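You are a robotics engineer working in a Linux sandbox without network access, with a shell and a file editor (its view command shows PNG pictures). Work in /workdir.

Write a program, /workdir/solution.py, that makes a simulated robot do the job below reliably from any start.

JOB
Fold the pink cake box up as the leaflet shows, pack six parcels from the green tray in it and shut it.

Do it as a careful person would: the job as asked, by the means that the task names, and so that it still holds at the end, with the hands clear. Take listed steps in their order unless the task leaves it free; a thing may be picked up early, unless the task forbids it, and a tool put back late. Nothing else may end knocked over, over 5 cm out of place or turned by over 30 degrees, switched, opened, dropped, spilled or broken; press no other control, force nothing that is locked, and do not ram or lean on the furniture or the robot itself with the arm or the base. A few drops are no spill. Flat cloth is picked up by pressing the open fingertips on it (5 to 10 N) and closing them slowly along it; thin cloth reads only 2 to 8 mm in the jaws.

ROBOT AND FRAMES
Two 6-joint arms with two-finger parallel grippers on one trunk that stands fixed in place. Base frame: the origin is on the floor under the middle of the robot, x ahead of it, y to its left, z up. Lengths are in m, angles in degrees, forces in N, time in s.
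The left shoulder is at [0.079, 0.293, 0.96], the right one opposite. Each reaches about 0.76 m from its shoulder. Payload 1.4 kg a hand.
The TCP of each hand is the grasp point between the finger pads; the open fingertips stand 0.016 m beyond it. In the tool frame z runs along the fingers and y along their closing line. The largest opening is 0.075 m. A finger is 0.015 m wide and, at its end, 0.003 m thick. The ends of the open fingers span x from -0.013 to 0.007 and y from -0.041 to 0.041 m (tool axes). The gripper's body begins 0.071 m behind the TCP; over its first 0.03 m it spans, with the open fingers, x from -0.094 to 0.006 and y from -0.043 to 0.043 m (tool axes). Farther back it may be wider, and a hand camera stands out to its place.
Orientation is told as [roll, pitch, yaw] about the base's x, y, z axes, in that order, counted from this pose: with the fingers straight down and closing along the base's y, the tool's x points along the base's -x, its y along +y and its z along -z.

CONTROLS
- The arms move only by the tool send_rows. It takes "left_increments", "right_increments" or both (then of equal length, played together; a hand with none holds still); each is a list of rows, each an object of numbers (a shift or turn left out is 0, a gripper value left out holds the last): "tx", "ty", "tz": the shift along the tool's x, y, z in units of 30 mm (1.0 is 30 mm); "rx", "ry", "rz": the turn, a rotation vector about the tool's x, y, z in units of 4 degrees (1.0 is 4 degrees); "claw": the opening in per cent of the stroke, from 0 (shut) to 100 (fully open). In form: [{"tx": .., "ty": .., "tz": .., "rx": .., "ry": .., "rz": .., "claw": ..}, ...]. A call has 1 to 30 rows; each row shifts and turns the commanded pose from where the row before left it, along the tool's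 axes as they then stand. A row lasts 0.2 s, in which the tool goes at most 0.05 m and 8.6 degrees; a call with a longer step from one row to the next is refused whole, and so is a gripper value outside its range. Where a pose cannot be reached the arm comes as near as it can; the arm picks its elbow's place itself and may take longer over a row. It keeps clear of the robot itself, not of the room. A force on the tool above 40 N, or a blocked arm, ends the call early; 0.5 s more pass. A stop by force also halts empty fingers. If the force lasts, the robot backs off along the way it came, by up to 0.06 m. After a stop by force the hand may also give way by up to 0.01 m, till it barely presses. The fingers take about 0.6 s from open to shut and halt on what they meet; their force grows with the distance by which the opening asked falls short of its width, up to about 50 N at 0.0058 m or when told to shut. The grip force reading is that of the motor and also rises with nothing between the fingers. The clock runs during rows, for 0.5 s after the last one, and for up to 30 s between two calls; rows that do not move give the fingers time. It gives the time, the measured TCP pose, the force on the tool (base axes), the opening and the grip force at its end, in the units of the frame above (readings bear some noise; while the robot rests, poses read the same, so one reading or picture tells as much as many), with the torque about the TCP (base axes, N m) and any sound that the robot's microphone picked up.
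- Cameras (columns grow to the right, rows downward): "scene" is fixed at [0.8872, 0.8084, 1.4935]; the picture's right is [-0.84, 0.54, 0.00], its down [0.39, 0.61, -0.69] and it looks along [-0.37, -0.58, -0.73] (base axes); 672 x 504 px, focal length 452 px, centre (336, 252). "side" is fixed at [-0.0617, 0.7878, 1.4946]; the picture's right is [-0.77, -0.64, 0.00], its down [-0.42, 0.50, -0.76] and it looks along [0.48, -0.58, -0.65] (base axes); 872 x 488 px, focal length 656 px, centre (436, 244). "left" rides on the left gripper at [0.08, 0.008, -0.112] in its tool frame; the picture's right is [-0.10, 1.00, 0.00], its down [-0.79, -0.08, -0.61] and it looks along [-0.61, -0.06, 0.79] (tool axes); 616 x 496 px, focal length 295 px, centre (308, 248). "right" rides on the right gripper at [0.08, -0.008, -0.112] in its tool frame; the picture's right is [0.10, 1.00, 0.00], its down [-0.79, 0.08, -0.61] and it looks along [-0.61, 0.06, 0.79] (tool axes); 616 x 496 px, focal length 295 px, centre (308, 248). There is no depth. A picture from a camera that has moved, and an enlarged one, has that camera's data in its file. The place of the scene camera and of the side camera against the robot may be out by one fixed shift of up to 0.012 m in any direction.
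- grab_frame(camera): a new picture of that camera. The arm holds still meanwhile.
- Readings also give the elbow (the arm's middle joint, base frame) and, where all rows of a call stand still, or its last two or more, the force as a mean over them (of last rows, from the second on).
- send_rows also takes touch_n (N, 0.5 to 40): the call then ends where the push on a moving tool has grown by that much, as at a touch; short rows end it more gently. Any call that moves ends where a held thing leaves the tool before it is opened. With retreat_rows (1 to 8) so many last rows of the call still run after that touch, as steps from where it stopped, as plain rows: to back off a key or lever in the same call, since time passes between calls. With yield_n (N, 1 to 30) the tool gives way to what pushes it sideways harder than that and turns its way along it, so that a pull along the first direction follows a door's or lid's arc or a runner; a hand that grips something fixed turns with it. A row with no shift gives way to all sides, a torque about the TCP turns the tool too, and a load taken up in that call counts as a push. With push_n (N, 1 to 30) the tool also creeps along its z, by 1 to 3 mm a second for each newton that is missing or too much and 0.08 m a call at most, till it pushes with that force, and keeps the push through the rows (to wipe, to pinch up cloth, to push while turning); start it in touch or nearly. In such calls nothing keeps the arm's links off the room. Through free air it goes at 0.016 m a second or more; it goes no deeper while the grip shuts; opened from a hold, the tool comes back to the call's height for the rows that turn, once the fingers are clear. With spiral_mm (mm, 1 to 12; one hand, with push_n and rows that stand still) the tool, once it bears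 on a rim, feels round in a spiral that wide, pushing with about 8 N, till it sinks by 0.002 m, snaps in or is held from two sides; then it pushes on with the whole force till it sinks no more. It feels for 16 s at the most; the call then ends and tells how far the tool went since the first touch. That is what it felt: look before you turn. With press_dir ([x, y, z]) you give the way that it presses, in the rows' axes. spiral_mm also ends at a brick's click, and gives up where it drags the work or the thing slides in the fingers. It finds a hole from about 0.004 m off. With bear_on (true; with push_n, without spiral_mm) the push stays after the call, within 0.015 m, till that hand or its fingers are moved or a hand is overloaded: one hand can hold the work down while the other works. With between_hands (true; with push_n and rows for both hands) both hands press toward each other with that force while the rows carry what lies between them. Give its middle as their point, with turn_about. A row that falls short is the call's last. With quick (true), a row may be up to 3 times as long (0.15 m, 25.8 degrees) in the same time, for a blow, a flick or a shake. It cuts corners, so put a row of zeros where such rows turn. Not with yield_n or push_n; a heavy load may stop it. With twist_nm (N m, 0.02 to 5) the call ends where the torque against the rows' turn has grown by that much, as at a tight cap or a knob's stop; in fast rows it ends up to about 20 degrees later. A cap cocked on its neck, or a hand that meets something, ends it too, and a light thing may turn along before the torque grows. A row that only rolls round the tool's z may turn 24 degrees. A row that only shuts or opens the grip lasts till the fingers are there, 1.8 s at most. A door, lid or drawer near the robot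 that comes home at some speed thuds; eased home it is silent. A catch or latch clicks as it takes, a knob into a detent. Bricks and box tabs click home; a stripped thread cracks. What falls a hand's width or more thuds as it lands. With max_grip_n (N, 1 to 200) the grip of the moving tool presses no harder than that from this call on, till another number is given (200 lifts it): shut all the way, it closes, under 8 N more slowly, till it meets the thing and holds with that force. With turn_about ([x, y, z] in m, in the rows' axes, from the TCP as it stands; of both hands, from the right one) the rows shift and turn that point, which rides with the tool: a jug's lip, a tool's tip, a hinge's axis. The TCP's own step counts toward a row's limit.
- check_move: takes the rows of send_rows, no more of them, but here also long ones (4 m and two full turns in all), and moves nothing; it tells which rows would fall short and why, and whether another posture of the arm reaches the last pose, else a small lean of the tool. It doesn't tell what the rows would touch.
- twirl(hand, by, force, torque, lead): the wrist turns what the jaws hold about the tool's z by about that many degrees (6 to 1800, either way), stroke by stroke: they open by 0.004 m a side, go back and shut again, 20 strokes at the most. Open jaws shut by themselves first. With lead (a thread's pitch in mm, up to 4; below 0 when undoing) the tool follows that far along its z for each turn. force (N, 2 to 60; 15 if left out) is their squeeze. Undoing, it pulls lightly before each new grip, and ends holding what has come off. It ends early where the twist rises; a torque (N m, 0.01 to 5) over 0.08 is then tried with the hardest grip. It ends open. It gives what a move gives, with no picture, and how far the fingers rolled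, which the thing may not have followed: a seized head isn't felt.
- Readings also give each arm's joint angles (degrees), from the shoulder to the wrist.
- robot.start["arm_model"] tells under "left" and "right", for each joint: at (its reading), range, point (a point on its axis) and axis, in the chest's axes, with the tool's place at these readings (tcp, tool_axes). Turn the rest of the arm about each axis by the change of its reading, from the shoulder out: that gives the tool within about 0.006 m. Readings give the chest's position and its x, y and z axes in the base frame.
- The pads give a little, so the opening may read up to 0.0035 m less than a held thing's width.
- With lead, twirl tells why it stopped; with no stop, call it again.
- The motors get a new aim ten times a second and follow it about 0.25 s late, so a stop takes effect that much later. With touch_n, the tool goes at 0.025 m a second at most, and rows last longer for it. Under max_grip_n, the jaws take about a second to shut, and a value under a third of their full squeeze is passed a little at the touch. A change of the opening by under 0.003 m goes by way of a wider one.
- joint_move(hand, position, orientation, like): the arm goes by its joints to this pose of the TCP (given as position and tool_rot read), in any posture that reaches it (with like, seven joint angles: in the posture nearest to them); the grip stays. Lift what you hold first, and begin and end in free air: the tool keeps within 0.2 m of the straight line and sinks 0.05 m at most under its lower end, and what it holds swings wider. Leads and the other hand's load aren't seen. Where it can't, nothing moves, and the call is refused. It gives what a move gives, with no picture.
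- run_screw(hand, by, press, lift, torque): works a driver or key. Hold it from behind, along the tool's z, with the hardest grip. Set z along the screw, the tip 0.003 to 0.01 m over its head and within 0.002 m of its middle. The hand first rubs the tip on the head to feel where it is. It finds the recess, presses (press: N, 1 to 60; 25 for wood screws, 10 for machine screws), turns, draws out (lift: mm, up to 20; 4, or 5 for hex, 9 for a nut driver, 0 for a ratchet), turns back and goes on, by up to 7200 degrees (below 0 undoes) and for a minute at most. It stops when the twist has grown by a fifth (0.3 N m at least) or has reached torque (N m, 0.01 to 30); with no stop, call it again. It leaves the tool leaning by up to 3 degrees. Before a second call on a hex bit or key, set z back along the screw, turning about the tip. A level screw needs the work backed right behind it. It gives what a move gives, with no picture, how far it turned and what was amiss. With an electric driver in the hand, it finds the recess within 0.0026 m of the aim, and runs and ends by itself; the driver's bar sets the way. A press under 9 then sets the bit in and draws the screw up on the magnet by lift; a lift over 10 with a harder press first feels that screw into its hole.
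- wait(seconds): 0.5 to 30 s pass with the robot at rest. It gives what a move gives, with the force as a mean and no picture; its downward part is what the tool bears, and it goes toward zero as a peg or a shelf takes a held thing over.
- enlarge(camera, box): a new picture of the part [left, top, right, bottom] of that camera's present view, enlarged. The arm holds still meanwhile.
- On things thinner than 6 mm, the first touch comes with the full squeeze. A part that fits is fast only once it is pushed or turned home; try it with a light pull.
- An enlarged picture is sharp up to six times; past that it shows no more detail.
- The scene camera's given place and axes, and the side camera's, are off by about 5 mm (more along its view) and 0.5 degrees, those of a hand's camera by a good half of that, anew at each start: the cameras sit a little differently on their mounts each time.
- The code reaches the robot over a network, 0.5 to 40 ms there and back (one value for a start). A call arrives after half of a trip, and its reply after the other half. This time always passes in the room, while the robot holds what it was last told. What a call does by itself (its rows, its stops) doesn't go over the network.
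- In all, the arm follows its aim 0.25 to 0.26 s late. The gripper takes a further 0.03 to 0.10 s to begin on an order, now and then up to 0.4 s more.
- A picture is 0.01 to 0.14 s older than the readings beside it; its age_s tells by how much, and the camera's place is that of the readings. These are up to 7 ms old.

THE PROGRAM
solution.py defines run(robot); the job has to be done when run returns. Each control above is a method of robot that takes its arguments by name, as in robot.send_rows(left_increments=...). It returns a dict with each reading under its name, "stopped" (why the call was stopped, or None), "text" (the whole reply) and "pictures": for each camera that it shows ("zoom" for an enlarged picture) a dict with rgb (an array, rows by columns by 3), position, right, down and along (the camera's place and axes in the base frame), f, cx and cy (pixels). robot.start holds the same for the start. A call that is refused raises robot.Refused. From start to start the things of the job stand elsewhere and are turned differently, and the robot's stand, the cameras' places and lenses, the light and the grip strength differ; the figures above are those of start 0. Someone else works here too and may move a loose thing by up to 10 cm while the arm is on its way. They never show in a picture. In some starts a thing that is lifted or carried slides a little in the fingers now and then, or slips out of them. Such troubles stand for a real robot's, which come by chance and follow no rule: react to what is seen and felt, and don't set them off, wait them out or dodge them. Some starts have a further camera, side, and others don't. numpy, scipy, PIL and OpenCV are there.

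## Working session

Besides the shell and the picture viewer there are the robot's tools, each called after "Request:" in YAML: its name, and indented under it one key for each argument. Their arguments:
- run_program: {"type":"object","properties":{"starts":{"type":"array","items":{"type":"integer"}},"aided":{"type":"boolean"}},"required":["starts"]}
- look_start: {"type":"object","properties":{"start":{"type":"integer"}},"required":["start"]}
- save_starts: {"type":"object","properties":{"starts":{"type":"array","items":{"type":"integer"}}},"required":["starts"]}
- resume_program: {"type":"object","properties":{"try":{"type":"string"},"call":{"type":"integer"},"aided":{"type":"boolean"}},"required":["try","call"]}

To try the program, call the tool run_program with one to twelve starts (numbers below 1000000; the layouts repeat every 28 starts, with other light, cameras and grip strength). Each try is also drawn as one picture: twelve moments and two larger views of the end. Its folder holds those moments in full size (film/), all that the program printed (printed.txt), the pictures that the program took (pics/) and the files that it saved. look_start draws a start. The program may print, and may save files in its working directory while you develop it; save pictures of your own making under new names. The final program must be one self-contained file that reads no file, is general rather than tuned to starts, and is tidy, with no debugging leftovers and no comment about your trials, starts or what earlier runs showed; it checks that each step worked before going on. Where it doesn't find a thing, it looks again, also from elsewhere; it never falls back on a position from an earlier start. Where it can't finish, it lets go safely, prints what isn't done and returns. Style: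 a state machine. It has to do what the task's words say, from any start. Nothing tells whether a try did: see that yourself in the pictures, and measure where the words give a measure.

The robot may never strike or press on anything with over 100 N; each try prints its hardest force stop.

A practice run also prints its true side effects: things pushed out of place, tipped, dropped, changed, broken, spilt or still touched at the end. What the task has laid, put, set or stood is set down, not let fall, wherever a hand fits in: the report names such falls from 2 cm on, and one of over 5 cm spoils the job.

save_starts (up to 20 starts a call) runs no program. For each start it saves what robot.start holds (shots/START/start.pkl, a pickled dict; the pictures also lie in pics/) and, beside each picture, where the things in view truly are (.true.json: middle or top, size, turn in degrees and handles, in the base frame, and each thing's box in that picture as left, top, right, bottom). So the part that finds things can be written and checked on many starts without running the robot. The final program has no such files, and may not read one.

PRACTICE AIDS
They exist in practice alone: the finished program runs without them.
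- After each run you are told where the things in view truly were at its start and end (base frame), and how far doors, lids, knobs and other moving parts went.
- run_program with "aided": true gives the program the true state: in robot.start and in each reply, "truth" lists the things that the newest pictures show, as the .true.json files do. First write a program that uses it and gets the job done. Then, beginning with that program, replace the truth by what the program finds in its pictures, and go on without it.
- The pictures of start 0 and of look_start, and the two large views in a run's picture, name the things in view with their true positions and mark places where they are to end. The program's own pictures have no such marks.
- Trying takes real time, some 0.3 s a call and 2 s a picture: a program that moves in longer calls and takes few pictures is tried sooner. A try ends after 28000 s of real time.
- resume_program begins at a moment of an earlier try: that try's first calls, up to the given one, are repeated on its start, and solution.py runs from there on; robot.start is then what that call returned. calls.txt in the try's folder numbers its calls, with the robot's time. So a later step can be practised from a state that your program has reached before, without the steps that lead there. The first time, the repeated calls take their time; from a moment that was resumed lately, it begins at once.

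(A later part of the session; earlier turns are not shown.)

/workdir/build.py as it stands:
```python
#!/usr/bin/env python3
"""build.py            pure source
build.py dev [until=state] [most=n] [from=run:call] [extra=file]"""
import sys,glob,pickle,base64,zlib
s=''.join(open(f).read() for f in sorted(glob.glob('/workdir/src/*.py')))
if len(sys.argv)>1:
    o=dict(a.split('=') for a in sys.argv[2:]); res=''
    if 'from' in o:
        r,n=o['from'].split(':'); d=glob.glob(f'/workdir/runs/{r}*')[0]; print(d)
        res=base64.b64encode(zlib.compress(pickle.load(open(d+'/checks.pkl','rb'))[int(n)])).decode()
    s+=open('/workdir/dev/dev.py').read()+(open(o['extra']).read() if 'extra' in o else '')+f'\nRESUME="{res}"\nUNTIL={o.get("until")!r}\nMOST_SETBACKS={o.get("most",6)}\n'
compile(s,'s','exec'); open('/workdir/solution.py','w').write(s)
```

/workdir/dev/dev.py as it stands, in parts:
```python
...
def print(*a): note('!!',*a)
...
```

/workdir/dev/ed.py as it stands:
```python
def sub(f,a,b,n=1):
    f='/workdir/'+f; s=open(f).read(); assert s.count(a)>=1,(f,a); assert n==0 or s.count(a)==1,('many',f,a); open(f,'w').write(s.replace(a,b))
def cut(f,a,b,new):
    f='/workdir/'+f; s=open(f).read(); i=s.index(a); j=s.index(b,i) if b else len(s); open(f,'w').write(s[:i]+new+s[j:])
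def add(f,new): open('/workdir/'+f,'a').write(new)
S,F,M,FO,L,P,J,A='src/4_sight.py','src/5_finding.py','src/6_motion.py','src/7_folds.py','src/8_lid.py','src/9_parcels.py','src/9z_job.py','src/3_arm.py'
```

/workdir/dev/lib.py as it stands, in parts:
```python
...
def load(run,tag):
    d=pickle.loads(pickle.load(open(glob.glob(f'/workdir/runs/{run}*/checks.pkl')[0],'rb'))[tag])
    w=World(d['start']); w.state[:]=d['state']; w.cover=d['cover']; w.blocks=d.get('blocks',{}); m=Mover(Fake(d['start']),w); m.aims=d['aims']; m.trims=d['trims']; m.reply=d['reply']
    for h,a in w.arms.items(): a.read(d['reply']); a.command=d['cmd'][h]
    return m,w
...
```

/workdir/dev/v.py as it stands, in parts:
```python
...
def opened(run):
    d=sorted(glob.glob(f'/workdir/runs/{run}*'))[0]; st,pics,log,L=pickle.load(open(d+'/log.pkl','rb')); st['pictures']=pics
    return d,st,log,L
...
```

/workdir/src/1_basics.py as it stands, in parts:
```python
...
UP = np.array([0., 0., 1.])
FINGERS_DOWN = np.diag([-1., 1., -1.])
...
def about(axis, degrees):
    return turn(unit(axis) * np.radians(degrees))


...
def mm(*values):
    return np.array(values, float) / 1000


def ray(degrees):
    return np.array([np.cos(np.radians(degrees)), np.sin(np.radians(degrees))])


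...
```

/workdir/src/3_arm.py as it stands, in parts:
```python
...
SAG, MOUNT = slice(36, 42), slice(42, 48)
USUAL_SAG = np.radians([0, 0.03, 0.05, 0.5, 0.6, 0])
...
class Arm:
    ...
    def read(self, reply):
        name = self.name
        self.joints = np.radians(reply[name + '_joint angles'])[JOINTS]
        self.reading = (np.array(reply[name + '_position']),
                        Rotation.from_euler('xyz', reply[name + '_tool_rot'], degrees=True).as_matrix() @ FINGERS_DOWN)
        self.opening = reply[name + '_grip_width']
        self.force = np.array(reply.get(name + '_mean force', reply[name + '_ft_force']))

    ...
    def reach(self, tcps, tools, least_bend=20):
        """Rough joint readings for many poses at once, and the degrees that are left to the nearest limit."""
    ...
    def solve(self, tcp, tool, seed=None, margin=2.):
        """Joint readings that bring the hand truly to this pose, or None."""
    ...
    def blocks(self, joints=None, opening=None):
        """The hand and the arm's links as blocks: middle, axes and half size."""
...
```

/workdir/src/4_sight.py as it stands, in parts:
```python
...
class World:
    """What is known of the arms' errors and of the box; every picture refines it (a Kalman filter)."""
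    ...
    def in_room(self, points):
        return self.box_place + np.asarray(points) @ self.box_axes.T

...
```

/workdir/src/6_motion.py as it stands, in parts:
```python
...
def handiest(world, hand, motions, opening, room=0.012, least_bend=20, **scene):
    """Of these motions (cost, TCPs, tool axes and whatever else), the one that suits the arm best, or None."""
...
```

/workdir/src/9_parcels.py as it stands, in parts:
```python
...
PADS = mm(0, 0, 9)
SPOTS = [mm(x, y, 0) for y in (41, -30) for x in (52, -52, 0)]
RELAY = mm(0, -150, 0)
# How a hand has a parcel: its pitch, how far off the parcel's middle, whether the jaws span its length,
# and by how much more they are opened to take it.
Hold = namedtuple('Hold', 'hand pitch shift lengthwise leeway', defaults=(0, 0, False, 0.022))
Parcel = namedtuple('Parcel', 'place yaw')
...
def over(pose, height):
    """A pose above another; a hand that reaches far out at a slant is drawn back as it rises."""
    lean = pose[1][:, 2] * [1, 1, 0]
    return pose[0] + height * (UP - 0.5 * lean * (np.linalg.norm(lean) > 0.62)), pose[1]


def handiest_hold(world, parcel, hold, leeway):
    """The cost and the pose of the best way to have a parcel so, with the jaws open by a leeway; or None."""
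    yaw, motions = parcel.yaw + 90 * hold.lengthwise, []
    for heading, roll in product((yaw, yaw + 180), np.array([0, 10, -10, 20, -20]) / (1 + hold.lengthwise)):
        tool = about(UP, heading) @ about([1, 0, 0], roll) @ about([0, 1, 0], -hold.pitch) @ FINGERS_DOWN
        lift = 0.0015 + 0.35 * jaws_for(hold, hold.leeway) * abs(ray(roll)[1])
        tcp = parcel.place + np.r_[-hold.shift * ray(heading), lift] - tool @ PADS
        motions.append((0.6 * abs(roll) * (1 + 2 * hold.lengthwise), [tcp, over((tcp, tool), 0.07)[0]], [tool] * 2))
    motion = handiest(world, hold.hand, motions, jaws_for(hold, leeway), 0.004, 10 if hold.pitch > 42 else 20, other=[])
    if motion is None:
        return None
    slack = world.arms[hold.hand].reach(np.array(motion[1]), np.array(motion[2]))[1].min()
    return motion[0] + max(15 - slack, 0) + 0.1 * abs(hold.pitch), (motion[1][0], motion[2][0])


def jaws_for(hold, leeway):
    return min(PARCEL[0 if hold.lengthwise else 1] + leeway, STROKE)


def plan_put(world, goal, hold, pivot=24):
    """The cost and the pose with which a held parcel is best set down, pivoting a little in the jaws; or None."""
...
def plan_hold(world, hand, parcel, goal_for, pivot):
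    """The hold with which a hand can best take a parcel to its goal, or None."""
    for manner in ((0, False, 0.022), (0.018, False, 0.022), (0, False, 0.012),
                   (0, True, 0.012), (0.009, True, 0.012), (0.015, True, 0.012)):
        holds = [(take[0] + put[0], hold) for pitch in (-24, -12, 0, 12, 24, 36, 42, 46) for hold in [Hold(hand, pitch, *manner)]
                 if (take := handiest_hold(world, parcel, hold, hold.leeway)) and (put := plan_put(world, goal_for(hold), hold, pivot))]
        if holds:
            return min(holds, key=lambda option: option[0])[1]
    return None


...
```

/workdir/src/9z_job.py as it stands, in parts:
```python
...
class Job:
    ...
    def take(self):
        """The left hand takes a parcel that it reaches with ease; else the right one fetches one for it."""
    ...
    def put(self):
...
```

```bash
cd /workdir; cat > /tmp/d8.py <<'E'
exec(open('/workdir/dev/lib.py').read())
m,w=load('077_start163',561); w.blocks={'beyond':w.blocks['beyond']}; arm=w.arms['right']
for x in (.69,.695,.7,.705,.71,.715,.72):
    P=Parcel(np.array([x,-.036,.733]),96); s=''
    for sh in (0,.009,.015,.02):
        h=handiest_hold(w,P,Hold('right',46,sh,True,.012),.012)
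        j=h and arm.solve(*h[1])
        s+=' | -' if not h else ' | sh %.3f roll %.0f rough %.0f elbow %s'%(sh,np.degrees(np.arcsin(h[1][1][2,1])),np.degrees(arm.reach(*h[1])[0][2]),j is not None and np.degrees(j[2]).round())
    print(x,s)
print(np.degrees((arm.errors[:36].reshape(6, 6)[:, :3] * arm.axes).sum(1)), np.degrees(USUAL_SAG+arm.errors[SAG]))
E
timeout 200 python3 /tmp/d8.py; sed -n 1,200p src/6_motion.py
```

```text
0.69  | sh 0.000 roll 10 rough 30 elbow 20.0 | sh 0.009 roll 0 rough 27 elbow False | sh 0.015 roll 0 rough 35 elbow 28.0 | sh 0.020 roll 0 rough 40 elbow 35.0
0.695  | sh 0.000 roll 10 rough 21 elbow False | sh 0.009 roll 5 rough 29 elbow 15.0 | sh 0.015 roll 0 rough 29 elbow 17.0 | sh 0.020 roll 0 rough 35 elbow 29.0
0.7  | - | sh 0.009 roll 10 rough 29 elbow 18.0 | sh 0.015 roll 5 rough 30 elbow 21.0 | sh 0.020 roll 0 rough 29 elbow 18.0
0.705  | - | sh 0.009 roll 10 rough 19 elbow False | sh 0.015 roll 5 rough 22 elbow False | sh 0.020 roll 5 rough 31 elbow 21.0
0.71  | - | - | sh 0.015 roll 10 rough 23 elbow False | sh 0.020 roll 5 rough 22 elbow False
0.715  | - | - | - | sh 0.020 roll 10 rough 23 elbow False
0.72  | - | - | - | -
[ 0.95 -0.22  0.75 -3.38  0.37 -1.1 ] [ 0.    0.02  0.04  0.24  1.14 -0.  ]


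# ---------------------------------------------------------------- moving
FELL_SHORT = 'the arm did not follow'
PARKED = {name: (np.array([0.28, side * 0.42, TABLE + 0.21]), about(UP, side * 25) @ FINGERS_DOWN)
          for name, side in (('left', 1), ('right', -1))}


def between(start, end, share):
    (p0, r0), (p1, r1) = start, end
    return p0 + share * (p1 - p0), r0 @ turn(share * turn_vector(r0.T @ r1))


def pose_gap(start, end):
    return np.linalg.norm(end[0] - start[0]), np.degrees(np.linalg.norm(turn_vector(start[1].T @ end[1])))


def lies_apart(one, other, distance, degrees):
    return np.linalg.norm(one[:2] - other[:2]) > distance or abs(wrapped(one[2] - other[2])) > degrees


def carried_along(pose, start, end):
    """Where a pose goes when the box goes from one lie to another."""
    change = about(UP, end[2] - start[2])
    return np.r_[end[:2], 0] + change @ (pose[0] - np.r_[start[:2], 0]), change @ pose[1]


def held(values, k):
    return values[min(k, len(values) - 1)]


def raised(pose, height):
    return pose[0] + height * UP, pose[1]


def backed(pose, distance):
    return pose[0] - distance * pose[1][:, 2], pose[1]


class Mover:
    """Takes true poses of the hands and turns them into rows."""

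    def __init__(self, robot, world):
        self.robot, self.world, self.arms = robot, world, world.arms
        self.aims = {name: arm.joints.copy() for name, arm in self.arms.items()}
        self.trims = {name: np.zeros(3) for name in self.arms}
        self.reply, self.adrift, self.pins, self.clicks = robot.start, set(), {}, 0

    def call(self, control, **arguments):
        reply = getattr(self.robot, control)(**arguments)
        self.clicks += str(reply.get('heard')).count('click')
        if 'left_position' in reply:
            self.reply = reply
            for arm in self.arms.values():
                arm.read(reply)
        return reply

    def rest(self, seconds=0.5):
        self.call('wait', seconds=seconds)

    def view(self, camera):
        return View(self.world, camera, self.call('grab_frame', camera=camera)['pictures'][camera])

    def close_view(self, middle, half_width=0.24):
        """The scene camera's picture of the surroundings of a point, enlarged."""
        whole = View(self.world, 'scene', self.robot.start['pictures']['scene'])
        size = np.array(whole.hidden.shape[::-1], float)
        half = min(whole.f * half_width / whole.depth(middle), size[0] / 2) * size / size[0]
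        centre = np.clip(whole.project(middle), half, size - half)
        reply = self.call('enlarge', camera='scene', box=[float(v) for v in (*(centre - half), *(centre + half))])
        return View(self.world, 'scene', reply['pictures']['zoom'])

    def glance(self, name, distance=0.02):
        """Bring the box's place and its loose creases up to date by what a hand sees from where it is."""
        self.rest()
        return self.world.study(self.view(name), distance)

    def look(self, name, distance=0.02):
        """The same where much depends on it, with the scene camera's second opinion."""
        if not self.glance(name, distance):
            raise Trouble('the box is not where it was')
        self.second_opinion()

    def second_opinion(self):
        if self.world.loose:
            self.world.study(self.close_view(self.world.outline(carried_by(sum(self.world.loose, ()))).mean(0)), 0)

    def confirm(self, name, *poses):
        """Make sure that the box still lies about where it did, and suit poses that were planned for it."""
        lie = self.world.box_lie
        if not self.glance(name) or lies_apart(lie, self.world.box_lie, 0.014, 5):
            raise Trouble('the box has moved')
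        return [carried_along(pose, lie, self.world.box_lie) for pose in poses]

    def peer(self, name, eye, targets, unlike=(), opening=None):
        """A picture of the targets, by a hand's camera from about this point."""
        self.travel(name, plan_look(self.world, name, eye, targets, unlike), opening)
        self.rest()
        return self.view(name)

    def park(self, name, opening=None):
        if pose_gap(self.aim(name), PARKED[name])[0] > 0.02:
            self.travel(name, PARKED[name], opening)

    def withdraw(self):
        """Park the right hand, and the left one first if that may be in its way."""
        if self.way_to('right', PARKED['right'], 0)[0] > 1e-4:
            self.park('left')
        self.park('right')

    def let_go(self, name, keep_grip=False):
        """Ease any press, open the jaws somewhat and lift the hand clear."""
        arm = self.arms[name]
        self.pins.pop(name, None)
        if arm.pose[0][2] < TABLE + 0.09:
            self.play({name: [arm.joints] * 4}, None if keep_grip else {name: arm.opening + 0.016})
            self.play({name: self.way_up(name, self.aims[name], 0.13)})

    def squeeze(self, name):
        return self.reply[name + '_finger_force']

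    def aim(self, name):
        """The true pose that the hand was last sent to."""
        return self.arms[name].true_chain(self.aims[name])[:2]

    def resume_from_reading(self, name):
        arm = self.arms[name]
        arm.command, self.aims[name], self.trims[name] = arm.reading, arm.joints.copy(), np.zeros(3)

    def realign(self, name):
        """After a stop, the commanded pose is not known well; a move by the joints sets it afresh."""
        self.resume_from_reading(name)
        command, reply = self.arms[name].command, self.reply
        try:
            self.call('joint_move', hand=name, position=reply[name + '_position'],
                      orientation=reply[name + '_tool_rot'], like=reply[name + '_joint angles'])
        except self.robot.Refused:
            self.adrift.add(name)
            return
        self.arms[name].command = command
        self.adrift.discard(name)

    def along_lines(self, name, poses, speed=0.1, seed=None):
        """Joint angles for each row of a way along straight lines through the poses."""
        arm, joints = self.arms[name], self.aims[name] if seed is None else seed
        way, start = [], arm.true_chain(joints)[:2]
        for end in poses:
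            distance, degrees = pose_gap(start, end)
            count = max(1, int(np.ceil(max(distance / (0.2 * speed), degrees / min(7., 100 * speed)) - 0.05)))
            for share in np.arange(1, count + 1) / count:
                last, joints = joints, arm.solve(*between(start, end, share), joints)
                if joints is None or np.abs(joints - last).max() > 0.6:
                    raise Trouble(f'the {name} hand cannot reach {np.round(end[0], 3)}')
                way.append(joints)
            start = end
        return way

    def along_joints(self, name, start, end):
        chain, way = self.arms[name].chain, [start]
        for share in np.linspace(0, 1, 121)[1:]:
            joints = start + share * (end - start)
            distance, degrees = pose_gap(chain(way[-1])[:2], chain(joints)[:2])
            if distance > 0.036 or degrees > 6 or share == 1:
                way.append(joints)
        return way[1:]

    def rows_to(self, name, joints, claw):
        """The row that takes the commanded pose to these joint angles."""
        arm, self.aims[name] = self.arms[name], joints
        (p0, r0), (p1, r1) = arm.command, arm.chain(joints)[:2]
        distance, degrees = pose_gap((p0, r0), (p1 + self.trims[name], r1))
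        p1, r1 = arm.command = between((p0, r0), (p1 + self.trims[name], r1), 1 / max(1, distance / 0.049, degrees / 8.5))
        values = np.r_[(p1 - p0) @ r0 / 0.03, np.degrees(turn_vector(r0.T @ r1)) / 4]
        row = dict(zip(('tx', 'ty', 'tz', 'rx', 'ry', 'rz'), map(float, values)))
        if claw is not None:
            row['claw'] = float(np.clip(100 * claw / STROKE, 0, 100))
        return row

    def play(self, ways, claws=None, carrying=False, insist=False, **options):
        """Send the hands along their ways of joint angles together. Returns why they were stopped, if so.

        Card that gives way between the jaws is reported as a lost load; unless a load is carried, the rows go on.
        If insisted on, they also go on after a stop by force, which a fingertip that skids under its press brings about.
        """
        claws = {name: np.atleast_1d(claw) for name, claw in (claws or {}).items()}
        steps = [{name: (held(way, k), held(claws.get(name, [None]), k)) for name, way in ways.items()}
                 for k in range(max(map(len, ways.values())))]
        stops = 0
        while steps:
            rows = {name + '_increments': [self.rows_to(name, *step[name]) for step in steps[:30]] for name in steps[0]}
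            reply = self.call('send_rows', **rows, **options)
            if stopped := reply['stopped']:
                stops, row = stops + 1, re.search(r'row (\d+)', stopped)
                standing = {name: (aim, None) for name, aim in self.aims.items()}
                self.adrift = set(self.arms)
                for name in self.arms:
                    self.resume_from_reading(name)
                if not row or stops > 3 or not ('left the tool' in stopped and not carrying or 'force' in stopped and insist):
                    return stopped
                steps = [{**standing, **step} for step in steps[min(int(row[1]), len(steps)) - 1:]]
```

```bash
cd /workdir; grep -n "def room_for" -A40 src/4_sight.py; sed -n 200,298p src/6_motion.py
```

```text
230:    def room_for(self, hand, tcps, tools, opening, ignore=(), angles=None, other=None, berth=0.008, rough=False):
231-        """For each pose of a hand, the room that it has to spare; below 0 it comes too near to something.
232-
233-        The other arm is given a berth. It counts where it stands, unless blocks are given in its stead.
234-        """
235-        skin, needed = (values[::13 if rough else 1] for values in hand_skin(opening))
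236-        points = tcps[:, None] + skin @ np.swapaxes(tools, 1, 2)
237-        spare = (self.gaps(points, ignore, angles) - needed).min(1)
238-        other = self.arms[OTHER[hand]].blocks() if other is None else other
239-        if other:
240-            spine = self.arms[hand].spine(self.arms[hand].reach(tcps, tools)[0])
241-            points, needed = np.hstack([points, spine]), np.r_[needed, [LINK] * spine.shape[1]] + berth
242-            low, high = points.min((0, 1)), points.max((0, 1))
243-            for place, axes, half in other:
244-                if gap_to_block(place, low, high) < np.linalg.norm(half) + 0.08:
245-                    spare = np.minimum(spare, (gap_to_block((points - place) @ axes, -half, half) - needed).min(1))
246-        return spare
247-
248-    def edges(self, view, frames, which=None):
249-        """Those of the edge points that the view should show.
250-
251-        Against the table an edge is an outline: one that points up shows its white cut, and counts at the far face of
252-        the card, the others at the near one. Against more card, only the band of a cut edge is to be seen.
253-        """
254-        index = np.arange(len(EDGE_OWNER)) if which is None else np.flatnonzero(which)
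255-        owner, kind = EDGE_OWNER[index], EDGE_KIND[index]
256-        folds, shifts = (np.array(v)[owner] for v in zip(*frames.values()))
257-        points = np.einsum('nij,nj->ni', folds, EDGE_PLACE[index]) + shifts
258-        outward, face = np.einsum('nij,nj->ni', folds, EDGE_NORMAL[index]), folds[:, :, 2]
259-        rays = (view.place - points) / np.linalg.norm(view.place - points, axis=1, keepdims=True)
260-        facing = (rays * face).sum(1)
261-        cut = (outward[:, 2] > 0.35) & ((rays * outward).sum(1) > 0.25)
262-        pixels = view.project(points)
263-        along = view.project(points + 1e-4 * cross(face, outward)) - pixels
264-        normals = along[:, ::-1] * [1, -1] / (np.linalg.norm(along, axis=1, keepdims=True) + 1e-12)
265-        normals *= np.where((normals * (view.project(points + 1e-4 * outward) - pixels)).sum(1) < 0, -1, 1)[:, None]
266-        card = view.silhouette(frames)
267-        beyond, within = (sample(card, np.clip(pixels + side * normals, -9, 9999))[0] > 0 for side in (4, -4))
268-        banded = cut & (kind == 'cut') & beyond & within
269-        points = points + face * (np.where(cut == (facing > 0), -CARD / 2, CARD / 2) * ~banded)[:, None]
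270-        seen = view.shows(points) & (banded | (~beyond | (kind == 'slot')) & (np.abs(facing) > 0.1))
                steps = [{**standing, **step} for step in steps[min(int(row[1]), len(steps)) - 1:]]
                steps = [{name: (self.aims[name] + share * (joints - self.aims[name]), None) for name, (joints, _) in steps[0].items()}
                         for share in (0.35, 0.7, 1)] + steps
                continue
            for name in steps[0]:
                distance, degrees = pose_gap(self.arms[name].command, self.arms[name].reading)
                if 'out of reach' in reply['text'] or distance > 0.13 or degrees > 40:
                    self.realign(name)
                    return FELL_SHORT
            steps = steps[30:]
        return None

    def line(self, name, poses, speed=0.1, opening=None, **options):
        claws = None if opening is None else {name: opening}
        return self.play({name: self.along_lines(name, poses, speed)}, claws, **options)

    def grip(self, name, opening, **options):
        return self.play({name: [self.aims[name]]}, {name: opening}, **options)

    def way_through(self, name, poses, pushes=None):
        """A row for each pose; a push is a force and the point of the tool that is to give it."""
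        arm, joints, way = self.arms[name], self.aims[name], []
        for k, pose in enumerate(poses):
            joints = arm.solve(*pose, joints)
            if joints is None:
                raise Trouble(f'the {name} hand cannot reach {np.round(pose[0], 3)}')
            way.append(arm.pushing(joints, *held(pushes, k)) if pushes else joints)
        return way

    def follow(self, name, poses, openings=None, pushes=None, **options):
        claws = None if openings is None else {name: openings}
        return self.play({name: self.way_through(name, poses, pushes)}, claws, **options)

    def way_to(self, name, pose, opening):
        """The cost and the rows of a way up, over by the joints and down, at the least height that keeps well clear of everything."""
        arm, goal = self.arms[name], self.arms[name].solve(*pose)
        if goal is None:
            raise Trouble(f'the {name} hand cannot reach {np.round(pose[0], 3)}')
        best = np.inf, None
        for height in (0, 0.08, 0.12, 0.17, 0.23, 0.3):
            up, down = self.way_up(name, self.aims[name], height), self.way_up(name, goal, height)
            way = up + self.along_joints(name, up[-1], down[-1]) + down[-2::-1]
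            tcps, tools = map(np.array, zip(*(arm.true_chain(joints)[:2] for joints in way)))
            room = self.world.room_for(name, tcps, tools, max(opening, arm.opening))
            gone = np.r_[0, np.cumsum(np.linalg.norm(np.diff(tcps, axis=0), axis=1) + 0.03 * np.abs(np.diff(way, axis=0)).max(1))]
            wanted = np.minimum(np.minimum(room[0] + 0.2 * gone, room[-1] + 0.2 * (gone[-1] - gone)), 0.02)
            lack = np.square(np.maximum(wanted - room, 0)).sum()
            if lack + 1e-4 * height < best[0]:
                best = lack + 1e-4 * height, way[1:]
            if lack < 1e-5:
                break
        return best

    def way_up(self, name, joints, height):
        arm, way = self.arms[name], [joints]
        tcp, tool = arm.true_chain(joints)[:2]
        rise = TABLE + height - tcp[2]
        for lift in np.linspace(0, rise, int(np.ceil(max(rise, 0) / 0.025)) + 1)[1:]:
            higher = arm.solve(tcp + lift * UP, tool, way[-1], np.array([3, 3, 20, 3, 3, 3]))
            way.append(way[-1] + [0, -0.06, 0, 0, 0, 0] if higher is None else higher)
        return way

    def travel(self, name, pose, opening=None):
        for _ in range(2):
            if name in self.adrift:
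                self.realign(name)
            _, way = self.way_to(name, pose, self.arms[name].opening if opening is None else opening)
            if opening is None:
                stopped = self.play({name: way + way[-1:]}, carrying=True)
            else:
                stopped = self.play({name: way + way[-1:]}, {name: opening}, max_grip_n=200)
            if stopped != FELL_SHORT:
                break
        if stopped:
            raise Trouble(f'the {name} hand was stopped on its way ({stopped})')

    def settle(self, name, pose, within=0.0008, tries=4):
        """Make up for friction and sag till the free hand truly stands at the pose."""
        arm = self.arms[name]
        for _ in range(tries):
            miss = pose[0] - arm.pose[0]
            if np.linalg.norm(miss) < within:
                break
            self.trims[name] = self.trims[name] + 0.8 * np.clip(self.aim(name)[0] - arm.pose[0], -0.01, 0.01)
            self.line(name, [pose, pose])
        return np.linalg.norm(pose[0] - arm.pose[0])


TIP = mm(0, 0, 16)


def stances(lean=(0, 0), spread=(0, 12, 24, 36), headings=range(-180, 180, 20)):
    """Ways to hold a hand, each with its departure from the wanted lean (degrees toward x and y)."""
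    for size in spread:
        for direction in range(0, 360, 45 if size else 360):
            x, y = np.add(lean, size * ray(direction))
            for heading in headings:
                yield size, turn(np.radians([y, -x, 0])) @ about(UP, heading) @ FINGERS_DOWN
```

```bash
cd /workdir; cp bak/src_077b/3_arm.py bak/src_077b/6_motion.py bak/src_077b/9_parcels.py src/; python3 - <<'E'
exec(open('/workdir/dev/ed.py').read())
cut(P,"def handiest_hold(","def jaws_for(",'''def handiest_hold(world, parcel, hold, leeway):
    """The cost and the pose of the best way to have a parcel so, with the jaws open by a leeway; or None.

    At the utmost pitch the grip is higher up, and the camera is let nearer to the table than elsewhere.
    """
    arm, yaw, utmost, motions = world.arms[hold.hand], parcel.yaw + 90 * hold.lengthwise, hold.pitch > 46, []
    for heading, roll in product((yaw, yaw + 180), np.array([0, 10, -10, 20, -20]) / (1 + hold.lengthwise) / (1 + utmost)):
        tool = about(UP, heading) @ about([1, 0, 0], roll) @ about([0, 1, 0], -hold.pitch) @ FINGERS_DOWN
        lift = 0.0015 + 0.0035 * utmost + 0.35 * jaws_for(hold, hold.leeway) * abs(ray(roll)[1])
        pose = parcel.place + np.r_[-hold.shift * ray(heading), lift] - tool @ PADS, tool
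        motions.append((0.6 * abs(roll) * (1 + hold.lengthwise), [pose[0] + 0.0055 * utmost * UP, over(pose, 0.07)[0]], [tool] * 2, pose))
    while motions and (motion := handiest(world, hold.hand, motions, jaws_for(hold, leeway), 0.004, other=[])):
        slack = arm.reach(np.array(motion[1]), np.array(motion[2]))[1].min()
        if slack > 15 or arm.solve(*motion[3], margin=np.array([2, 2, 14, 2, 2, 2])) is not None:
            return motion[0] + max(15 - slack, 0) + 0.1 * abs(hold.pitch), motion[3]
        motions = [other for other in motions if other is not motion]
    return None


''')
sub(P,"""        holds = [(take[0] + put[0], hold) for pitch in (-24, -12, 0, 12, 24, 36, 42, 46) for hold in [Hold(hand, pitch, *manner)]
""","""        holds = [(take[0] + put[0], hold) for pitch in PITCHES for hold in [Hold(hand, pitch, *manner)]
""")
sub(P,"RELAY = mm(0, -150, 0)\n","RELAY = mm(0, -150, 0)\nPITCHES = -24, -12, 0, 12, 24, 36, 42, 46, 50\n")
E
cat >> /tmp/d8.py <<'E'
for x,y in ((.69,-.04),(.695,-.04),(.7,-.036),(.705,-.036),(.71,-.036),(.715,-.036),(.71,-.13),(.70,-.13),(.635,-.14)):
    P=Parcel(np.array([x,y,.733]),96); t=time.time()
    h=plan_hold(w,'right',P,lambda hold:Parcel(w.in_room(RELAY)*[1,1,0]+[0,0,.73],48+90*hold.lengthwise),24)
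    print(x,y,h,h and np.degrees(np.arcsin(handiest_hold(w,P,h,h.leeway)[1][1][2,1])).round(),round(time.time()-t,1))
E
sed -i "s/Hold('right',46,/Hold('right',50,/" /tmp/d8.py; timeout 300 python3 /tmp/d8.py
```

```text
0.69  | sh 0.000 roll 2 rough 37 elbow 31.0 | sh 0.009 roll 0 rough 42 elbow 38.0 | sh 0.015 roll 0 rough 47 elbow 43.0 | sh 0.020 roll 0 rough 50 elbow 47.0
0.695  | sh 0.000 roll 5 rough 35 elbow 28.0 | sh 0.009 roll 0 rough 38 elbow 33.0 | sh 0.015 roll 0 rough 43 elbow 39.0 | sh 0.020 roll 0 rough 47 elbow 43.0
0.7  | - | sh 0.009 roll 2 rough 36 elbow 30.0 | sh 0.015 roll 0 rough 39 elbow 34.0 | sh 0.020 roll 0 rough 44 elbow 39.0
0.705  | - | sh 0.009 roll 5 rough 34 elbow 27.0 | sh 0.015 roll 2 rough 38 elbow 32.0 | sh 0.020 roll 0 rough 40 elbow 34.0
0.71  | - | - | sh 0.015 roll 5 rough 35 elbow 29.0 | sh 0.020 roll 2 rough 38 elbow 32.0
0.715  | - | - | sh 0.015 roll 5 rough 29 elbow 18.0 | sh 0.020 roll 5 rough 35 elbow 29.0
0.72  | - | - | - | sh 0.020 roll 5 rough 30 elbow 18.0
[ 0.95 -0.22  0.75 -3.38  0.37 -1.1 ] [ 0.    0.02  0.04  0.24  1.14 -0.  ]
0.69 -0.04 Hold(hand='right', pitch=50, shift=0, lengthwise=True, leeway=0.012) 0.0 0.1
0.695 -0.04 Hold(hand='right', pitch=50, shift=0, lengthwise=True, leeway=0.012) 5.0 0.1
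0.7 -0.036 Hold(hand='right', pitch=50, shift=0.009, lengthwise=True, leeway=0.012) 2.0 0.1
0.705 -0.036 Hold(hand='right', pitch=50, shift=0.009, lengthwise=True, leeway=0.012) 5.0 0.1
0.71 -0.036 Hold(hand='right', pitch=50, shift=0.015, lengthwise=True, leeway=0.012) 5.0 0.1
0.715 -0.036 Hold(hand='right', pitch=50, shift=0.015, lengthwise=True, leeway=0.012) 5.0 0.1
0.71 -0.13 Hold(hand='right', pitch=46, shift=0, lengthwise=True, leeway=0.012) 0.0 0.1
0.7 -0.13 Hold(hand='right', pitch=46, shift=0, lengthwise=True, leeway=0.012) 0.0 0.1
0.635 -0.14 Hold(hand='right', pitch=24, shift=0, lengthwise=False, leeway=0.022) -20.0 0.1
```

```bash
cd /workdir; ./build.py dev most=4 from=077_start163:561
```

```text
/workdir/runs/077_start163
```

Request:
resume_program:
  try: "077_start163"
  call: 561
  aided: true

```text
start 163: the program ran to its end; ended at 1571 s after 306 calls; force stops 0; side effects: none; picture: runs/078_start163/film.png
truly, at the start (base frame, m): pink cake box middle [0.549, 0.25, 0.721], turned 37.0 degrees; parcel middle [0.625, -0.144, 0.733], turned -82.0 degrees; pink cake box inside top [0.548, 0.251, 0.723], turned 37.0 degrees; parcel middle [0.697, -0.045, 0.733], turned -85.0 degrees; parcel middle [0.619, -0.05, 0.733], turned -89.0 degrees; parcel middle [0.541, -0.055, 0.733], turned -84.0 degrees; parcel middle [0.547, -0.149, 0.733], turned -91.0 degrees; parcel middle [0.703, -0.139, 0.733], turned -90.0 degrees; pink cake box left side middle [0.454, 0.178, 0.721], turned to 0.0 degrees (shut 90.0, open 0.0); pink cake box left back ear middle [0.387, 0.267, 0.721], turned to 0.0 degrees (shut 90.0, open 0.0); pink cake box left front ear middle [0.522, 0.089, 0.721], turned to -0.0 degrees (shut 90.0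, open 0.0); pink cake box left lid wing middle [0.329, 0.36, 0.721], turned to 0.0 degrees (shut 90.0, open 0.0); pink cake box back wall middle [0.482, 0.339, 0.721], turned to -0.0 degrees (shut 90.0, open 0.0); pink cake box front wall middle [0.616, 0.161, 0.721], turned to -0.0 degrees (shut 90.0, open 0.0); pink cake box wall top middle [0.633, 0.139, 0.721], turned to -0.0 degrees (shut 90.0, open 0.0); pink cake box inner wall middle [0.649, 0.117, 0.721], turned to -0.0 degrees (shut 90.0, open 0.0)
truly, at the end (base frame, m): pink cake box middle [0.443, 0.255, 0.721], turned -17.0 degrees; parcel middle [0.505, 0.28, 0.732], turned -108.0 degrees; pink cake box inside top [0.443, 0.256, 0.723], turned -17.0 degrees; parcel middle [0.406, 0.308, 0.732], turned -107.0 degrees; parcel middle [0.455, 0.293, 0.732], turned 73.0 degrees; parcel middle [0.483, 0.21, 0.732], turned 72.0 degrees; parcel middle [0.384, 0.242, 0.732], turned 73.0 degrees; parcel middle [0.436, 0.227, 0.732], turned 73.0 degrees; pink cake box left back ear middle [0.403, 0.354, 0.746], turned to 89.8 degrees (shut 90.0, open 0.0); pink cake box left lid wing middle [0.358, 0.285, 0.748], turned to 91.2 degrees (shut 90.0, open 0.0); pink cake box left side middle [0.352, 0.282, 0.746], turned to 89.6 degrees (shut 90.0, open 0.0); pink cake box back wall middle [0.468, 0.338, 0.746], turned to 87.6 degrees (shut 90.0, open 0.0); pink cake box lid middle [0.445, 0.261, 0.767], turned to 94.7 degrees (shut 90.0, open 0.0); pink cake box left front ear middle [0.356, 0.194, 0.746], turned to 89.6 degrees (shut 90.0, open 0.0); pink cake box wall top middle [0.419, 0.175, 0.771], turned to 80.7 degrees (shut 90.0, open 0.0); pink cake box right back ear middle [0.531, 0.315, 0.746],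 turned to 89.8 degrees (shut 90.0, open 0.0)
truly, parts that move: pink cake box left side turns from 90 (shut) to 0 (open) degrees: 0 at the start, 0 to 146.9 on the way, 89.6 at the end; pink cake box left back ear turns from 90 (shut) to 0 (open) degrees: 0 at the start, -24.9 to 155.9 on the way, 89.8 at the end; pink cake box left front ear turns from 90 (shut) to 0 (open) degrees: -0 at the start, -24.6 to 155.8 on the way, 89.6 at the end; pink cake box left lid wing turns from 90 (shut) to 0 (open) degrees: 0 at the start, 0 to 155.4 on the way, 91.2 at the end; pink cake box back wall turns from 90 (shut) to 0 (open) degrees: -0 at the start, -0.1 to 90.5 on the way, 87.6 at the end; pink cake box front wall turns from 90 (shut) to 0 (open) degrees: -0 at the start, -0.6 to 90.6 on the way, 89.5 at the end; pink cake box wall top turns from 90 (shut) to 0 (open) degrees: -0 at the start, -0.4 to 98.3 on the way, 80.7 at the end; pink cake box inner wall turns from 90 (shut) to 0 (open) degrees: -0 at the start, -0 to 109.4 on the way, 98.3 at the end
867 END done t=1571 {'take': 3}
```

```bash
cd /workdir; grep "STATE\|!!\|STOP\|OUT" runs/078_start163/log.txt | cut -c1-150
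```

```text
561 STATE take t=0 [442 258 -17] 
569 !! Trying to pack the parcels: a parcel was missed or slipped
569 STATE recover t=990 [442 258 -17] nea=89 nw=92 bac=41 ffe=90 nbe=89 tuc=66
575 STATE count t=1002 [442 258 -16] nea=89 nw=92 fw=93 bac=41 nbe=89 fbe=90 tuc=66
606 STATE take t=1075 [442 258 -16] nea=89 far=89 rim=81 inn=98 fro=90 nfe=90 ffe=90 nbe=89
614 !! Trying to pack the parcels: a parcel was missed or slipped
614 STATE recover t=1094 [442 258 -16] nea=89 nw=92 bac=41 ffe=90 nbe=89 tuc=66
615 OUT OF REACH let_go<recover
621 STATE count t=1107 [442 258 -16] nea=89 nw=92 fw=93 bac=41 nbe=89 fbe=90 tuc=66
652 STATE take t=1180 [442 258 -16] nea=89 far=89 rim=81 inn=98 fro=90 nfe=90 ffe=90 nbe=89
662 STATE put t=1200 [442 258 -16] nea=89 nw=92 bac=41 ffe=90 nbe=89 tuc=66
670 STATE take t=1210 [442 261 -16] nea=89 far=89 nw=92 rim=81 inn=98 fro=90 nfe=90 ffe=90
678 !! Trying to pack the parcels: a parcel was missed or slipped
678 STATE recover t=1225 [442 261 -16] nea=89 far=89 rim=81 inn=98 fro=90 nfe=90 ffe=90 fbe=90
683 STATE count t=1234 [442 260 -16] nea=89 nw=92 fw=93 bac=41 nbe=89 fbe=90 tuc=66
714 STATE take t=1308 [442 260 -16] nea=89 far=89 rim=81 inn=98 fro=90 nfe=90 ffe=90 nbe=89
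723 STATE put t=1322 [442 260 -16] nea=89 far=89 rim=81 inn=98 fro=90 nfe=90 ffe=90
731 STATE take t=1334 [444 259 -16] nea=89 far=89 rim=81 inn=98 fro=90 bac=41 nbe=89 fbe=90
741 STATE put t=1350 [444 259 -16] nea=89 nw=92 bac=41 nfe=90 nbe=89 tuc=66
748 STATE take t=1359 [444 261 -17] nea=89 far=89 nw=92 rim=81 inn=98 fro=90 nfe=90 ffe=90
757 STATE put t=1377 [444 261 -17] nea=89 far=89 rim=81 inn=98 fro=90 nfe=90 ffe=90 fbe=90
766 STATE take t=1392 [442 260 -16] far=89 rim=81 inn=98 fro=90 bac=41 nfe=90 ffe=90 fbe=90
775 STATE put t=1407 [442 260 -16] nea=89 nw=92 bac=41 nfe=90 nbe=89 tuc=66
782 STATE take t=1417 [443 262 -16] nea=89 far=89 nw=92 rim=81 inn=98 fro=90 nfe=90 ffe=90
791 STATE put t=1435 [443 262 -16] nea=89 far=89 rim=81 inn=98 fro=90 nfe=90 ffe=90 fbe=90
799 STATE take t=1449 [443 261 -16] nea=89 far=89 rim=81 inn=98 fro=90 nfe=90 ffe=90 nbe=89
809 STATE put t=1464 [443 261 -16] nea=89 nw=92 bac=41 nfe=90 nbe=89 tuc=66
818 STATE take t=1475 [442 261 -16] nea=89 far=89 nw=92 rim=81 inn=98 fro=90 nfe=90 ffe=90
828 STATE put t=1491 [442 261 -16] nea=89 far=89 rim=81 inn=98 fro=90 nfe=90 ffe=90 fbe=90
835 STATE count t=1504 [444 260 -16] nea=89 far=89 rim=81 inn=98 fro=90 nfe=90 ffe=90 fbe=90
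838 STATE shut t=1507 [444 260 -16] far=89 rim=81 inn=98 fro=90 bac=41 nfe=90 ffe=90 fbe=90
866 STATE leave t=1565 [442 258 -16] nea=90 nw=91 rim=81 inn=98 fro=90 nfe=90 lid=95 tuc=85
```

```bash
cd /workdir; cat > /tmp/d9.py <<'E'
__name__='x'
exec(open('/workdir/dev/v.py').read())
d,st,log,L=opened('078_start163'); w=World(st)
for e in log:
    if any(a<=e['n']<=b for a,b in ((563,570),(608,615),(654,664),(673,679))) and 'left_position' in e['reply']:
        r=e['reply']; w.state[:]=e['state']; h='right' if e['n']<670 else 'left'; a=w.arms[h]; a.read(r); p,R=a.pose
        T=sorted([t for t in r.get('truth') or [] if t['name']=='parcel'],key=lambda t:np.linalg.norm(t['centre']-p))[:1]
        fn=[x for x in e['where'] if x[0] not in('call','play','follow','run','line','rest','grip')][0]
        print(e['n'],fn[0],'pads',((p+R@PADS)*1e3).round(),'z',R[:,2],'y',R[:,1],'w %.1f f %.0f'%(a.opening*1e3,r[h+'_finger_force']),'F',a.force.round(),[(t['centre'],t['yaw'],t.get('tilt')) for t in T],(r['stopped'] or '')[:50])
E
timeout 200 python3 /tmp/d9.py
```

```text
563 travel pads [673. -41. 794.] z [ 0.75  0.14 -0.65] y [-0.12  0.99  0.08] w 74.9 f 0 F [-7. -3.  2.] [([0.698, -0.045, 0.733], -85.0, 0)] 
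564 take_parcel pads [673. -42. 794.] z [ 0.75  0.14 -0.65] y [-0.12  0.99  0.08] w 74.9 f 0 F [-7. -3.  1.] [([0.698, -0.045, 0.733], -85.0, 0)] 
566 take_parcel pads [682. -38. 771.] z [ 0.75  0.14 -0.65] y [-0.12  0.99  0.08] w 74.9 f 0 F [-6. -3.  2.] [([0.698, -0.045, 0.733], -85.0, 0)] 
567 settle pads [684. -37. 771.] z [ 0.75  0.14 -0.65] y [-0.11  0.99  0.08] w 74.9 f 0 F [-8. -3.  2.] [([0.698, -0.045, 0.733], -85.0, 0)] 
568 take_parcel pads [694. -36. 731.] z [ 0.74  0.13 -0.66] y [-0.11  0.99  0.08] w 74.9 f 0 F [ 4.  2. -4.] [([0.698, -0.045, 0.733], -85.0, 0)] 
569 lift_parcel pads [708. -32. 752.] z [ 0.79  0.15 -0.59] y [-0.11  0.99  0.1 ] w 0.0 f 19 F [0. 0. 2.] [([0.698, -0.046, 0.733], -85.0, 0)] 
570 let_go pads [728. -25. 778.] z [ 0.85  0.17 -0.51] y [-0.12  0.99  0.13] w 16.0 f 0 F [-1. -0.  5.] [([0.698, -0.046, 0.735], -85.0, 4)] 
608 travel pads [674. -35. 795.] z [ 0.75  0.1  -0.65] y [-0.06  0.99  0.08] w 74.2 f 0 F [-7. -3.  1.] [([0.693, -0.047, 0.733], -86.0, 0)] 
609 take_parcel pads [674. -35. 795.] z [ 0.75  0.1  -0.65] y [-0.06  0.99  0.08] w 74.2 f 0 F [-6. -3.  1.] [([0.693, -0.047, 0.733], -86.0, 0)] 
611 take_parcel pads [681. -36. 772.] z [ 0.75  0.1  -0.65] y [-0.06  1.    0.08] w 74.2 f 0 F [-6. -3.  2.] [([0.693, -0.047, 0.733], -86.0, 0)] 
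612 settle pads [685. -38. 771.] z [ 0.76  0.09 -0.65] y [-0.05  1.    0.08] w 74.2 f 0 F [-5. -2.  1.] [([0.693, -0.047, 0.733], -86.0, 0)] 
613 take_parcel pads [709. -31. 756.] z [ 0.8   0.11 -0.59] y [-0.05  0.99  0.11] w 74.2 f 0 F [-1.  0.  5.] [([0.692, -0.047, 0.734], -88.0, 1)] 
614 lift_parcel pads [701. -37. 744.] z [ 0.77  0.09 -0.63] y [-0.05  1.    0.08] w 0.0 f 35 F [-0. -0.  3.] [([0.674, -0.028, 0.733], -86.0, 0)] 
615 let_go pads [701. -37. 744.] z [ 0.77  0.09 -0.63] y [-0.05  1.    0.08] w 16.0 f 0 F [ 0. -0.  1.] [([0.674, -0.028, 0.733], -86.0, 0)] 
654 travel pads [655. -21. 795.] z [ 0.75  0.1  -0.65] y [-0.06  0.99  0.08] w 74.9 f 0 F [-7. -4.  1.] [([0.674, -0.028, 0.733], -86.0, 0)] 
655 take_parcel pads [655. -21. 795.] z [ 0.76  0.1  -0.65] y [-0.06  0.99  0.08] w 74.9 f 0 F [-6. -3.  1.] [([0.674, -0.028, 0.733], -86.0, 0)] 
657 take_parcel pads [665. -21. 774.] z [ 0.75  0.13 -0.65] y [-0.09  0.99  0.09] w 74.9 f 0 F [-7. -3.  1.] [([0.674, -0.028, 0.733], -86.0, 0)] 
658 settle pads [672. -20. 772.] z [ 0.76  0.13 -0.64] y [-0.1   0.99  0.09] w 74.9 f 0 F [-7. -4.  2.] [([0.674, -0.028, 0.733], -86.0, 0)] 
659 settle pads [670. -20. 771.] z [ 0.75  0.13 -0.64] y [-0.09  0.99  0.09] w 74.9 f 0 F [1. 1. 1.] [([0.674, -0.028, 0.733], -86.0, 0)] 
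660 take_parcel pads [684. -18. 742.] z [ 0.76  0.13 -0.64] y [-0.09  0.99  0.09] w 74.9 f 0 F [-2.  1.  1.] [([0.674, -0.028, 0.733], -86.0, 0)] 
661 lift_parcel pads [683. -18. 741.] z [ 0.76  0.13 -0.64] y [-0.09  0.99  0.09] w 63.7 f 19 F [-1. -0.  2.] [([0.674, -0.026, 0.734], -86.0, 0)] 
662 lift_parcel pads [658. -24. 798.] z [ 0.76  0.14 -0.64] y [-0.1   0.99  0.09] w 63.7 f 18 F [ 2.  0. -1.] [([0.646, -0.037, 0.778], -86.0, 2)] 
663 travel pads [403. 113. 790.] z [ 0.29  0.34 -0.9 ] y [-0.76  0.65 -0.  ] w 63.7 f 19 F [ 1. -0. -2.] [([0.4, 0.106, 0.783], -40.0, 25)] 
664 glance pads [402. 113. 790.] z [ 0.28  0.33 -0.9 ] y [-0.77  0.64 -0.  ] w 63.7 f 18 F [-1. -1. -2.] [([0.399, 0.105, 0.783], -39.0, 25)] 
673 take_parcel pads [400. 114. 787.] z [-0.    0.01 -1.  ] y [0.63 0.78 0.  ] w 58.2 f 0 F [-4.  2.  1.] [([0.402, 0.113, 0.729], -40.0, 0)] 
675 take_parcel pads [404. 117. 766.] z [-0.    0.01 -1.  ] y [0.63 0.78 0.  ] w 58.2 f 0 F [-1.  0.  2.] [([0.403, 0.06, 0.729], -39.0, 0)] 
676 settle pads [405. 117. 760.] z [-0.    0.01 -1.  ] y [0.63 0.78 0.  ] w 58.2 f 0 F [-1.  0.  1.] [([0.403, 0.06, 0.729], -39.0, 0)] 
677 take_parcel pads [402. 118. 742.] z [-0.02 -0.   -1.  ] y [ 0.63  0.78 -0.01] w 58.2 f 0 F [ 1.  1. 26.] [([0.403, 0.06, 0.729], -39.0, 1)] 
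678 lift_parcel pads [404. 116. 731.] z [-0.   -0.01 -1.  ] y [ 0.62  0.78 -0.01] w 0.0 f 12 F [-0. -1. 22.] [([0.416, 0.078, 0.739], -35.0, 80)] 
679 let_go pads [405. 115. 728.] z [-0.   -0.01 -1.  ] y [ 0.62  0.78 -0.01] w 16.0 f 0 F [-0. -0.  1.] [([0.405, 0.06, 0.729], -33.0, 0)] 
```

```bash
cd /workdir; cat > /tmp/d9.py <<'E'
__name__='x'
exec(open('/workdir/dev/v.py').read())
d,st,log,L=opened('078_start163'); w=World(st)
for e in log:
    if any(a<=e['n']<=b for a,b in ((566,570),(611,615),(657,662),(785,791))) and 'left_position' in e['reply']:
        r=e['reply']; print(e['n'],r['right_joint angles'],r['right_position'],r['right_tool_rot'],'rows',np.sum([[x[k]*30 for k in('tx','ty','tz')] for x in e['args'].get('right_increments',[])] or [[0]*3],0).round(), r['text'][:0], 'OUT' if 'out of reach' in r['text'] else '')
print([k for k in log[-5].keys()]); print([e for e in log if e['n']==568][0]['reply']['text'][:900])
E
timeout 200 python3 /tmp/d9.py
```

```text
Traceback (most recent call last):
  File "/tmp/d9.py", line 6, in <module>
    r=e['reply']; print(e['n'],r['right_joint angles'],r['right_position'],r['right_tool_rot'],'rows',np.sum([[x[k]*30 for k in('tx','ty','tz')] for x in e['args'].get('right_increments',[])] or [[0]*3],0).round(), r['text'][:0], 'OUT' if 'out of reach' in r['text'] else '')
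                                                                                                                                                          ~~~~~~~~~~~~~^^^^^^^^^^^^^^^^^^^^^^^
TypeError: 'int' object is not iterable
```

```bash
cd /workdir; cat > /tmp/d9.py <<'E'
__name__='x'
exec(open('/workdir/dev/v.py').read())
d,st,log,L=opened('078_start163'); w=World(st)
for e in log:
    if any(a<=e['n']<=b for a,b in ((566,570),(611,615),(657,662),(785,791))) and 'left_position' in e['reply']:
        r=e['reply']; print(e['n'],r['right_joint angles'],r['right_position'],r['right_tool_rot'],e['args'].get('right_increments'), 'OUT' if 'out of reach' in r.get('text','') else '')
print([k for k in log[-5].keys()]); print([e for e in log if e['n']==568][0]['reply'].get('text','')[:600])
print(st['arm_model']['right'])
E
timeout 200 python3 /tmp/d9.py; sed -n 565,572p runs/078_start163/calls.txt | cut -c1-600
```

```text
566 [23.5, 75.9, 0.0, 41.2, 17.2, 100.0, 16.6] [0.6753, -0.0507, 0.768] [7.3, -46.1, -0.4] 2 
567 [23.5, 76.6, 0.0, 40.1, 17.4, 100.0, 16.6] [0.6772, -0.0499, 0.7677] [7.4, -46.3, -0.6] 2 
568 [23.3, 90.8, 0.0, 19.5, 24.4, 100.0, 16.6] [0.6865, -0.0477, 0.7282] [7.0, -45.6, -0.4] 4 
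569 [23.2, 88.8, 0.0, 22.0, 19.4, 100.5, 16.5] [0.701, -0.0441, 0.7473] [9.3, -49.9, -2.5] 1 
570 [23.2, 91.1, 0.0, 15.9, 17.1, 100.8, 16.5] [0.7207, -0.037, 0.7718] [13.8, -55.5, -6.3] 4 
611 [24.3, 77.2, 0.0, 38.0, 20.0, 103.1, 19.3] [0.6745, -0.0484, 0.7693] [6.7, -45.9, -3.3] 2 
612 [24.1, 78.2, 0.0, 36.5, 20.2, 103.1, 19.3] [0.6781, -0.0498, 0.7679] [6.9, -46.2, -3.7] 2 
613 [23.8, 91.8, 0.0, 14.7, 24.2, 103.2, 19.2] [0.7012, -0.0433, 0.7522] [9.8, -49.9, -6.1] 4 
614 [23.7, 92.6, 0.0, 14.1, 26.5, 103.5, 18.7] [0.6936, -0.049, 0.7409] [7.1, -47.8, -4.0] 1 
615 [23.8, 92.6, 0.0, 14.1, 26.8, 103.5, 18.7] [0.693, -0.0487, 0.7406] [6.9, -47.6, -3.8] 4 
657 [25.9, 72.9, 0.0, 46.6, 15.3, 102.6, 19.4] [0.6596, -0.0332, 0.7713] [7.5, -46.1, -1.9] 2 
658 [25.7, 74.8, 0.0, 43.5, 15.8, 102.4, 19.2] [0.6659, -0.0326, 0.7689] [8.0, -46.6, -2.2] 2 
659 [25.7, 74.7, 0.0, 43.9, 15.6, 102.4, 19.2] [0.6645, -0.0327, 0.7676] [7.8, -46.5, -2.1] 2 
660 [25.4, 84.2, 0.0, 31.3, 18.5, 102.2, 19.0] [0.6769, -0.0299, 0.7389] [8.0, -46.7, -2.3] 4 
661 [25.4, 84.3, 0.0, 31.3, 18.5, 102.2, 19.0] [0.6765, -0.0304, 0.7377] [7.9, -46.7, -2.2] 1 
662 [25.9, 67.4, 0.0, 52.6, 14.2, 102.3, 19.0] [0.6531, -0.0364, 0.7948] [7.8, -46.6, -1.7] 4 
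785 [-29.2, 8.7, 0.0, 107.7, 67.2, 90.0, -1.4] [0.2752, -0.4218, 0.9288] [0.1, 3.5, -27.8] None 
787 [-29.2, 8.7, 0.0, 107.7, 67.2, 90.0, -1.4] [0.2752, -0.4217, 0.9288] [0.1, 3.5, -27.8] None 
788 [-29.2, 8.7, 0.0, 107.7, 67.2, 90.0, -1.4] [0.2752, -0.4217, 0.9288] [0.1, 3.5, -27.8] None 
789 [-29.2, 8.6, 0.0, 107.7, 67.2, 90.0, -1.4] [0.2751, -0.4217, 0.9288] [0.1, 3.5, -27.8] None 
790 [-29.2, 8.6, 0.0, 107.7, 67.2, 90.0, -1.4] [0.2751, -0.4217, 0.9288] [0.1, 3.5, -27.8] None 
791 [-29.2, 8.6, 0.0, 107.7, 67.2, 90.0, -1.4] [0.2751, -0.4217, 0.9288] [0.1, 3.5, -27.8] None 
['n', 'call', 'where', 'args', 'reply', 'state', 'aims']

{'at': [-34.08, 4.73, 0.0, 104.29, 71.1, 90.47, -33.48], 'range': [[-148.0, 173.0], [-88.0, 118.0], [0.0, 0.0], [2.0, 175.0], [-88.0, 88.0], [2.0, 178.0], [-118.0, 118.0]], 'point': [[0.06, -0.3, -0.0409], [0.0766, -0.3112, 0.0], [0.0766, -0.3112, 0.0], [0.0946, -0.3234, 0.2631], [0.3027, -0.4641, 0.24], [0.3352, -0.4862, 0.1659], [0.3023, -0.4642, 0.1307]], 'axis': [[0.0, 0.0, 1.0], [0.5603, 0.8283, 0.0], [0.0, 0.0, 0.0], [0.5603, 0.8283, 0.0], [0.5603, 0.8283, 0.0], [-0.8283, 0.5603, 0.0022], [-0.0064, -0.0056, -1.0]], 'slides': [False, False, False, False, False, False, False], 'tcp': [0.2575, -0.4645, -0.0001], 'tool_axes': [[-0.9999, 0.0104, 0.0064], [0.0104, 0.9999, -0.0057], [-0.0064, -0.0056, -1.0]]}
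565 981.5 s grab_frame
566 983.2 s send_rows
567 984.1 s send_rows
568 985.4 s send_rows
569 989.8 s send_rows
570 991.1 s send_rows
571 992.6 s send_rows
572 997.1 s send_rows
```

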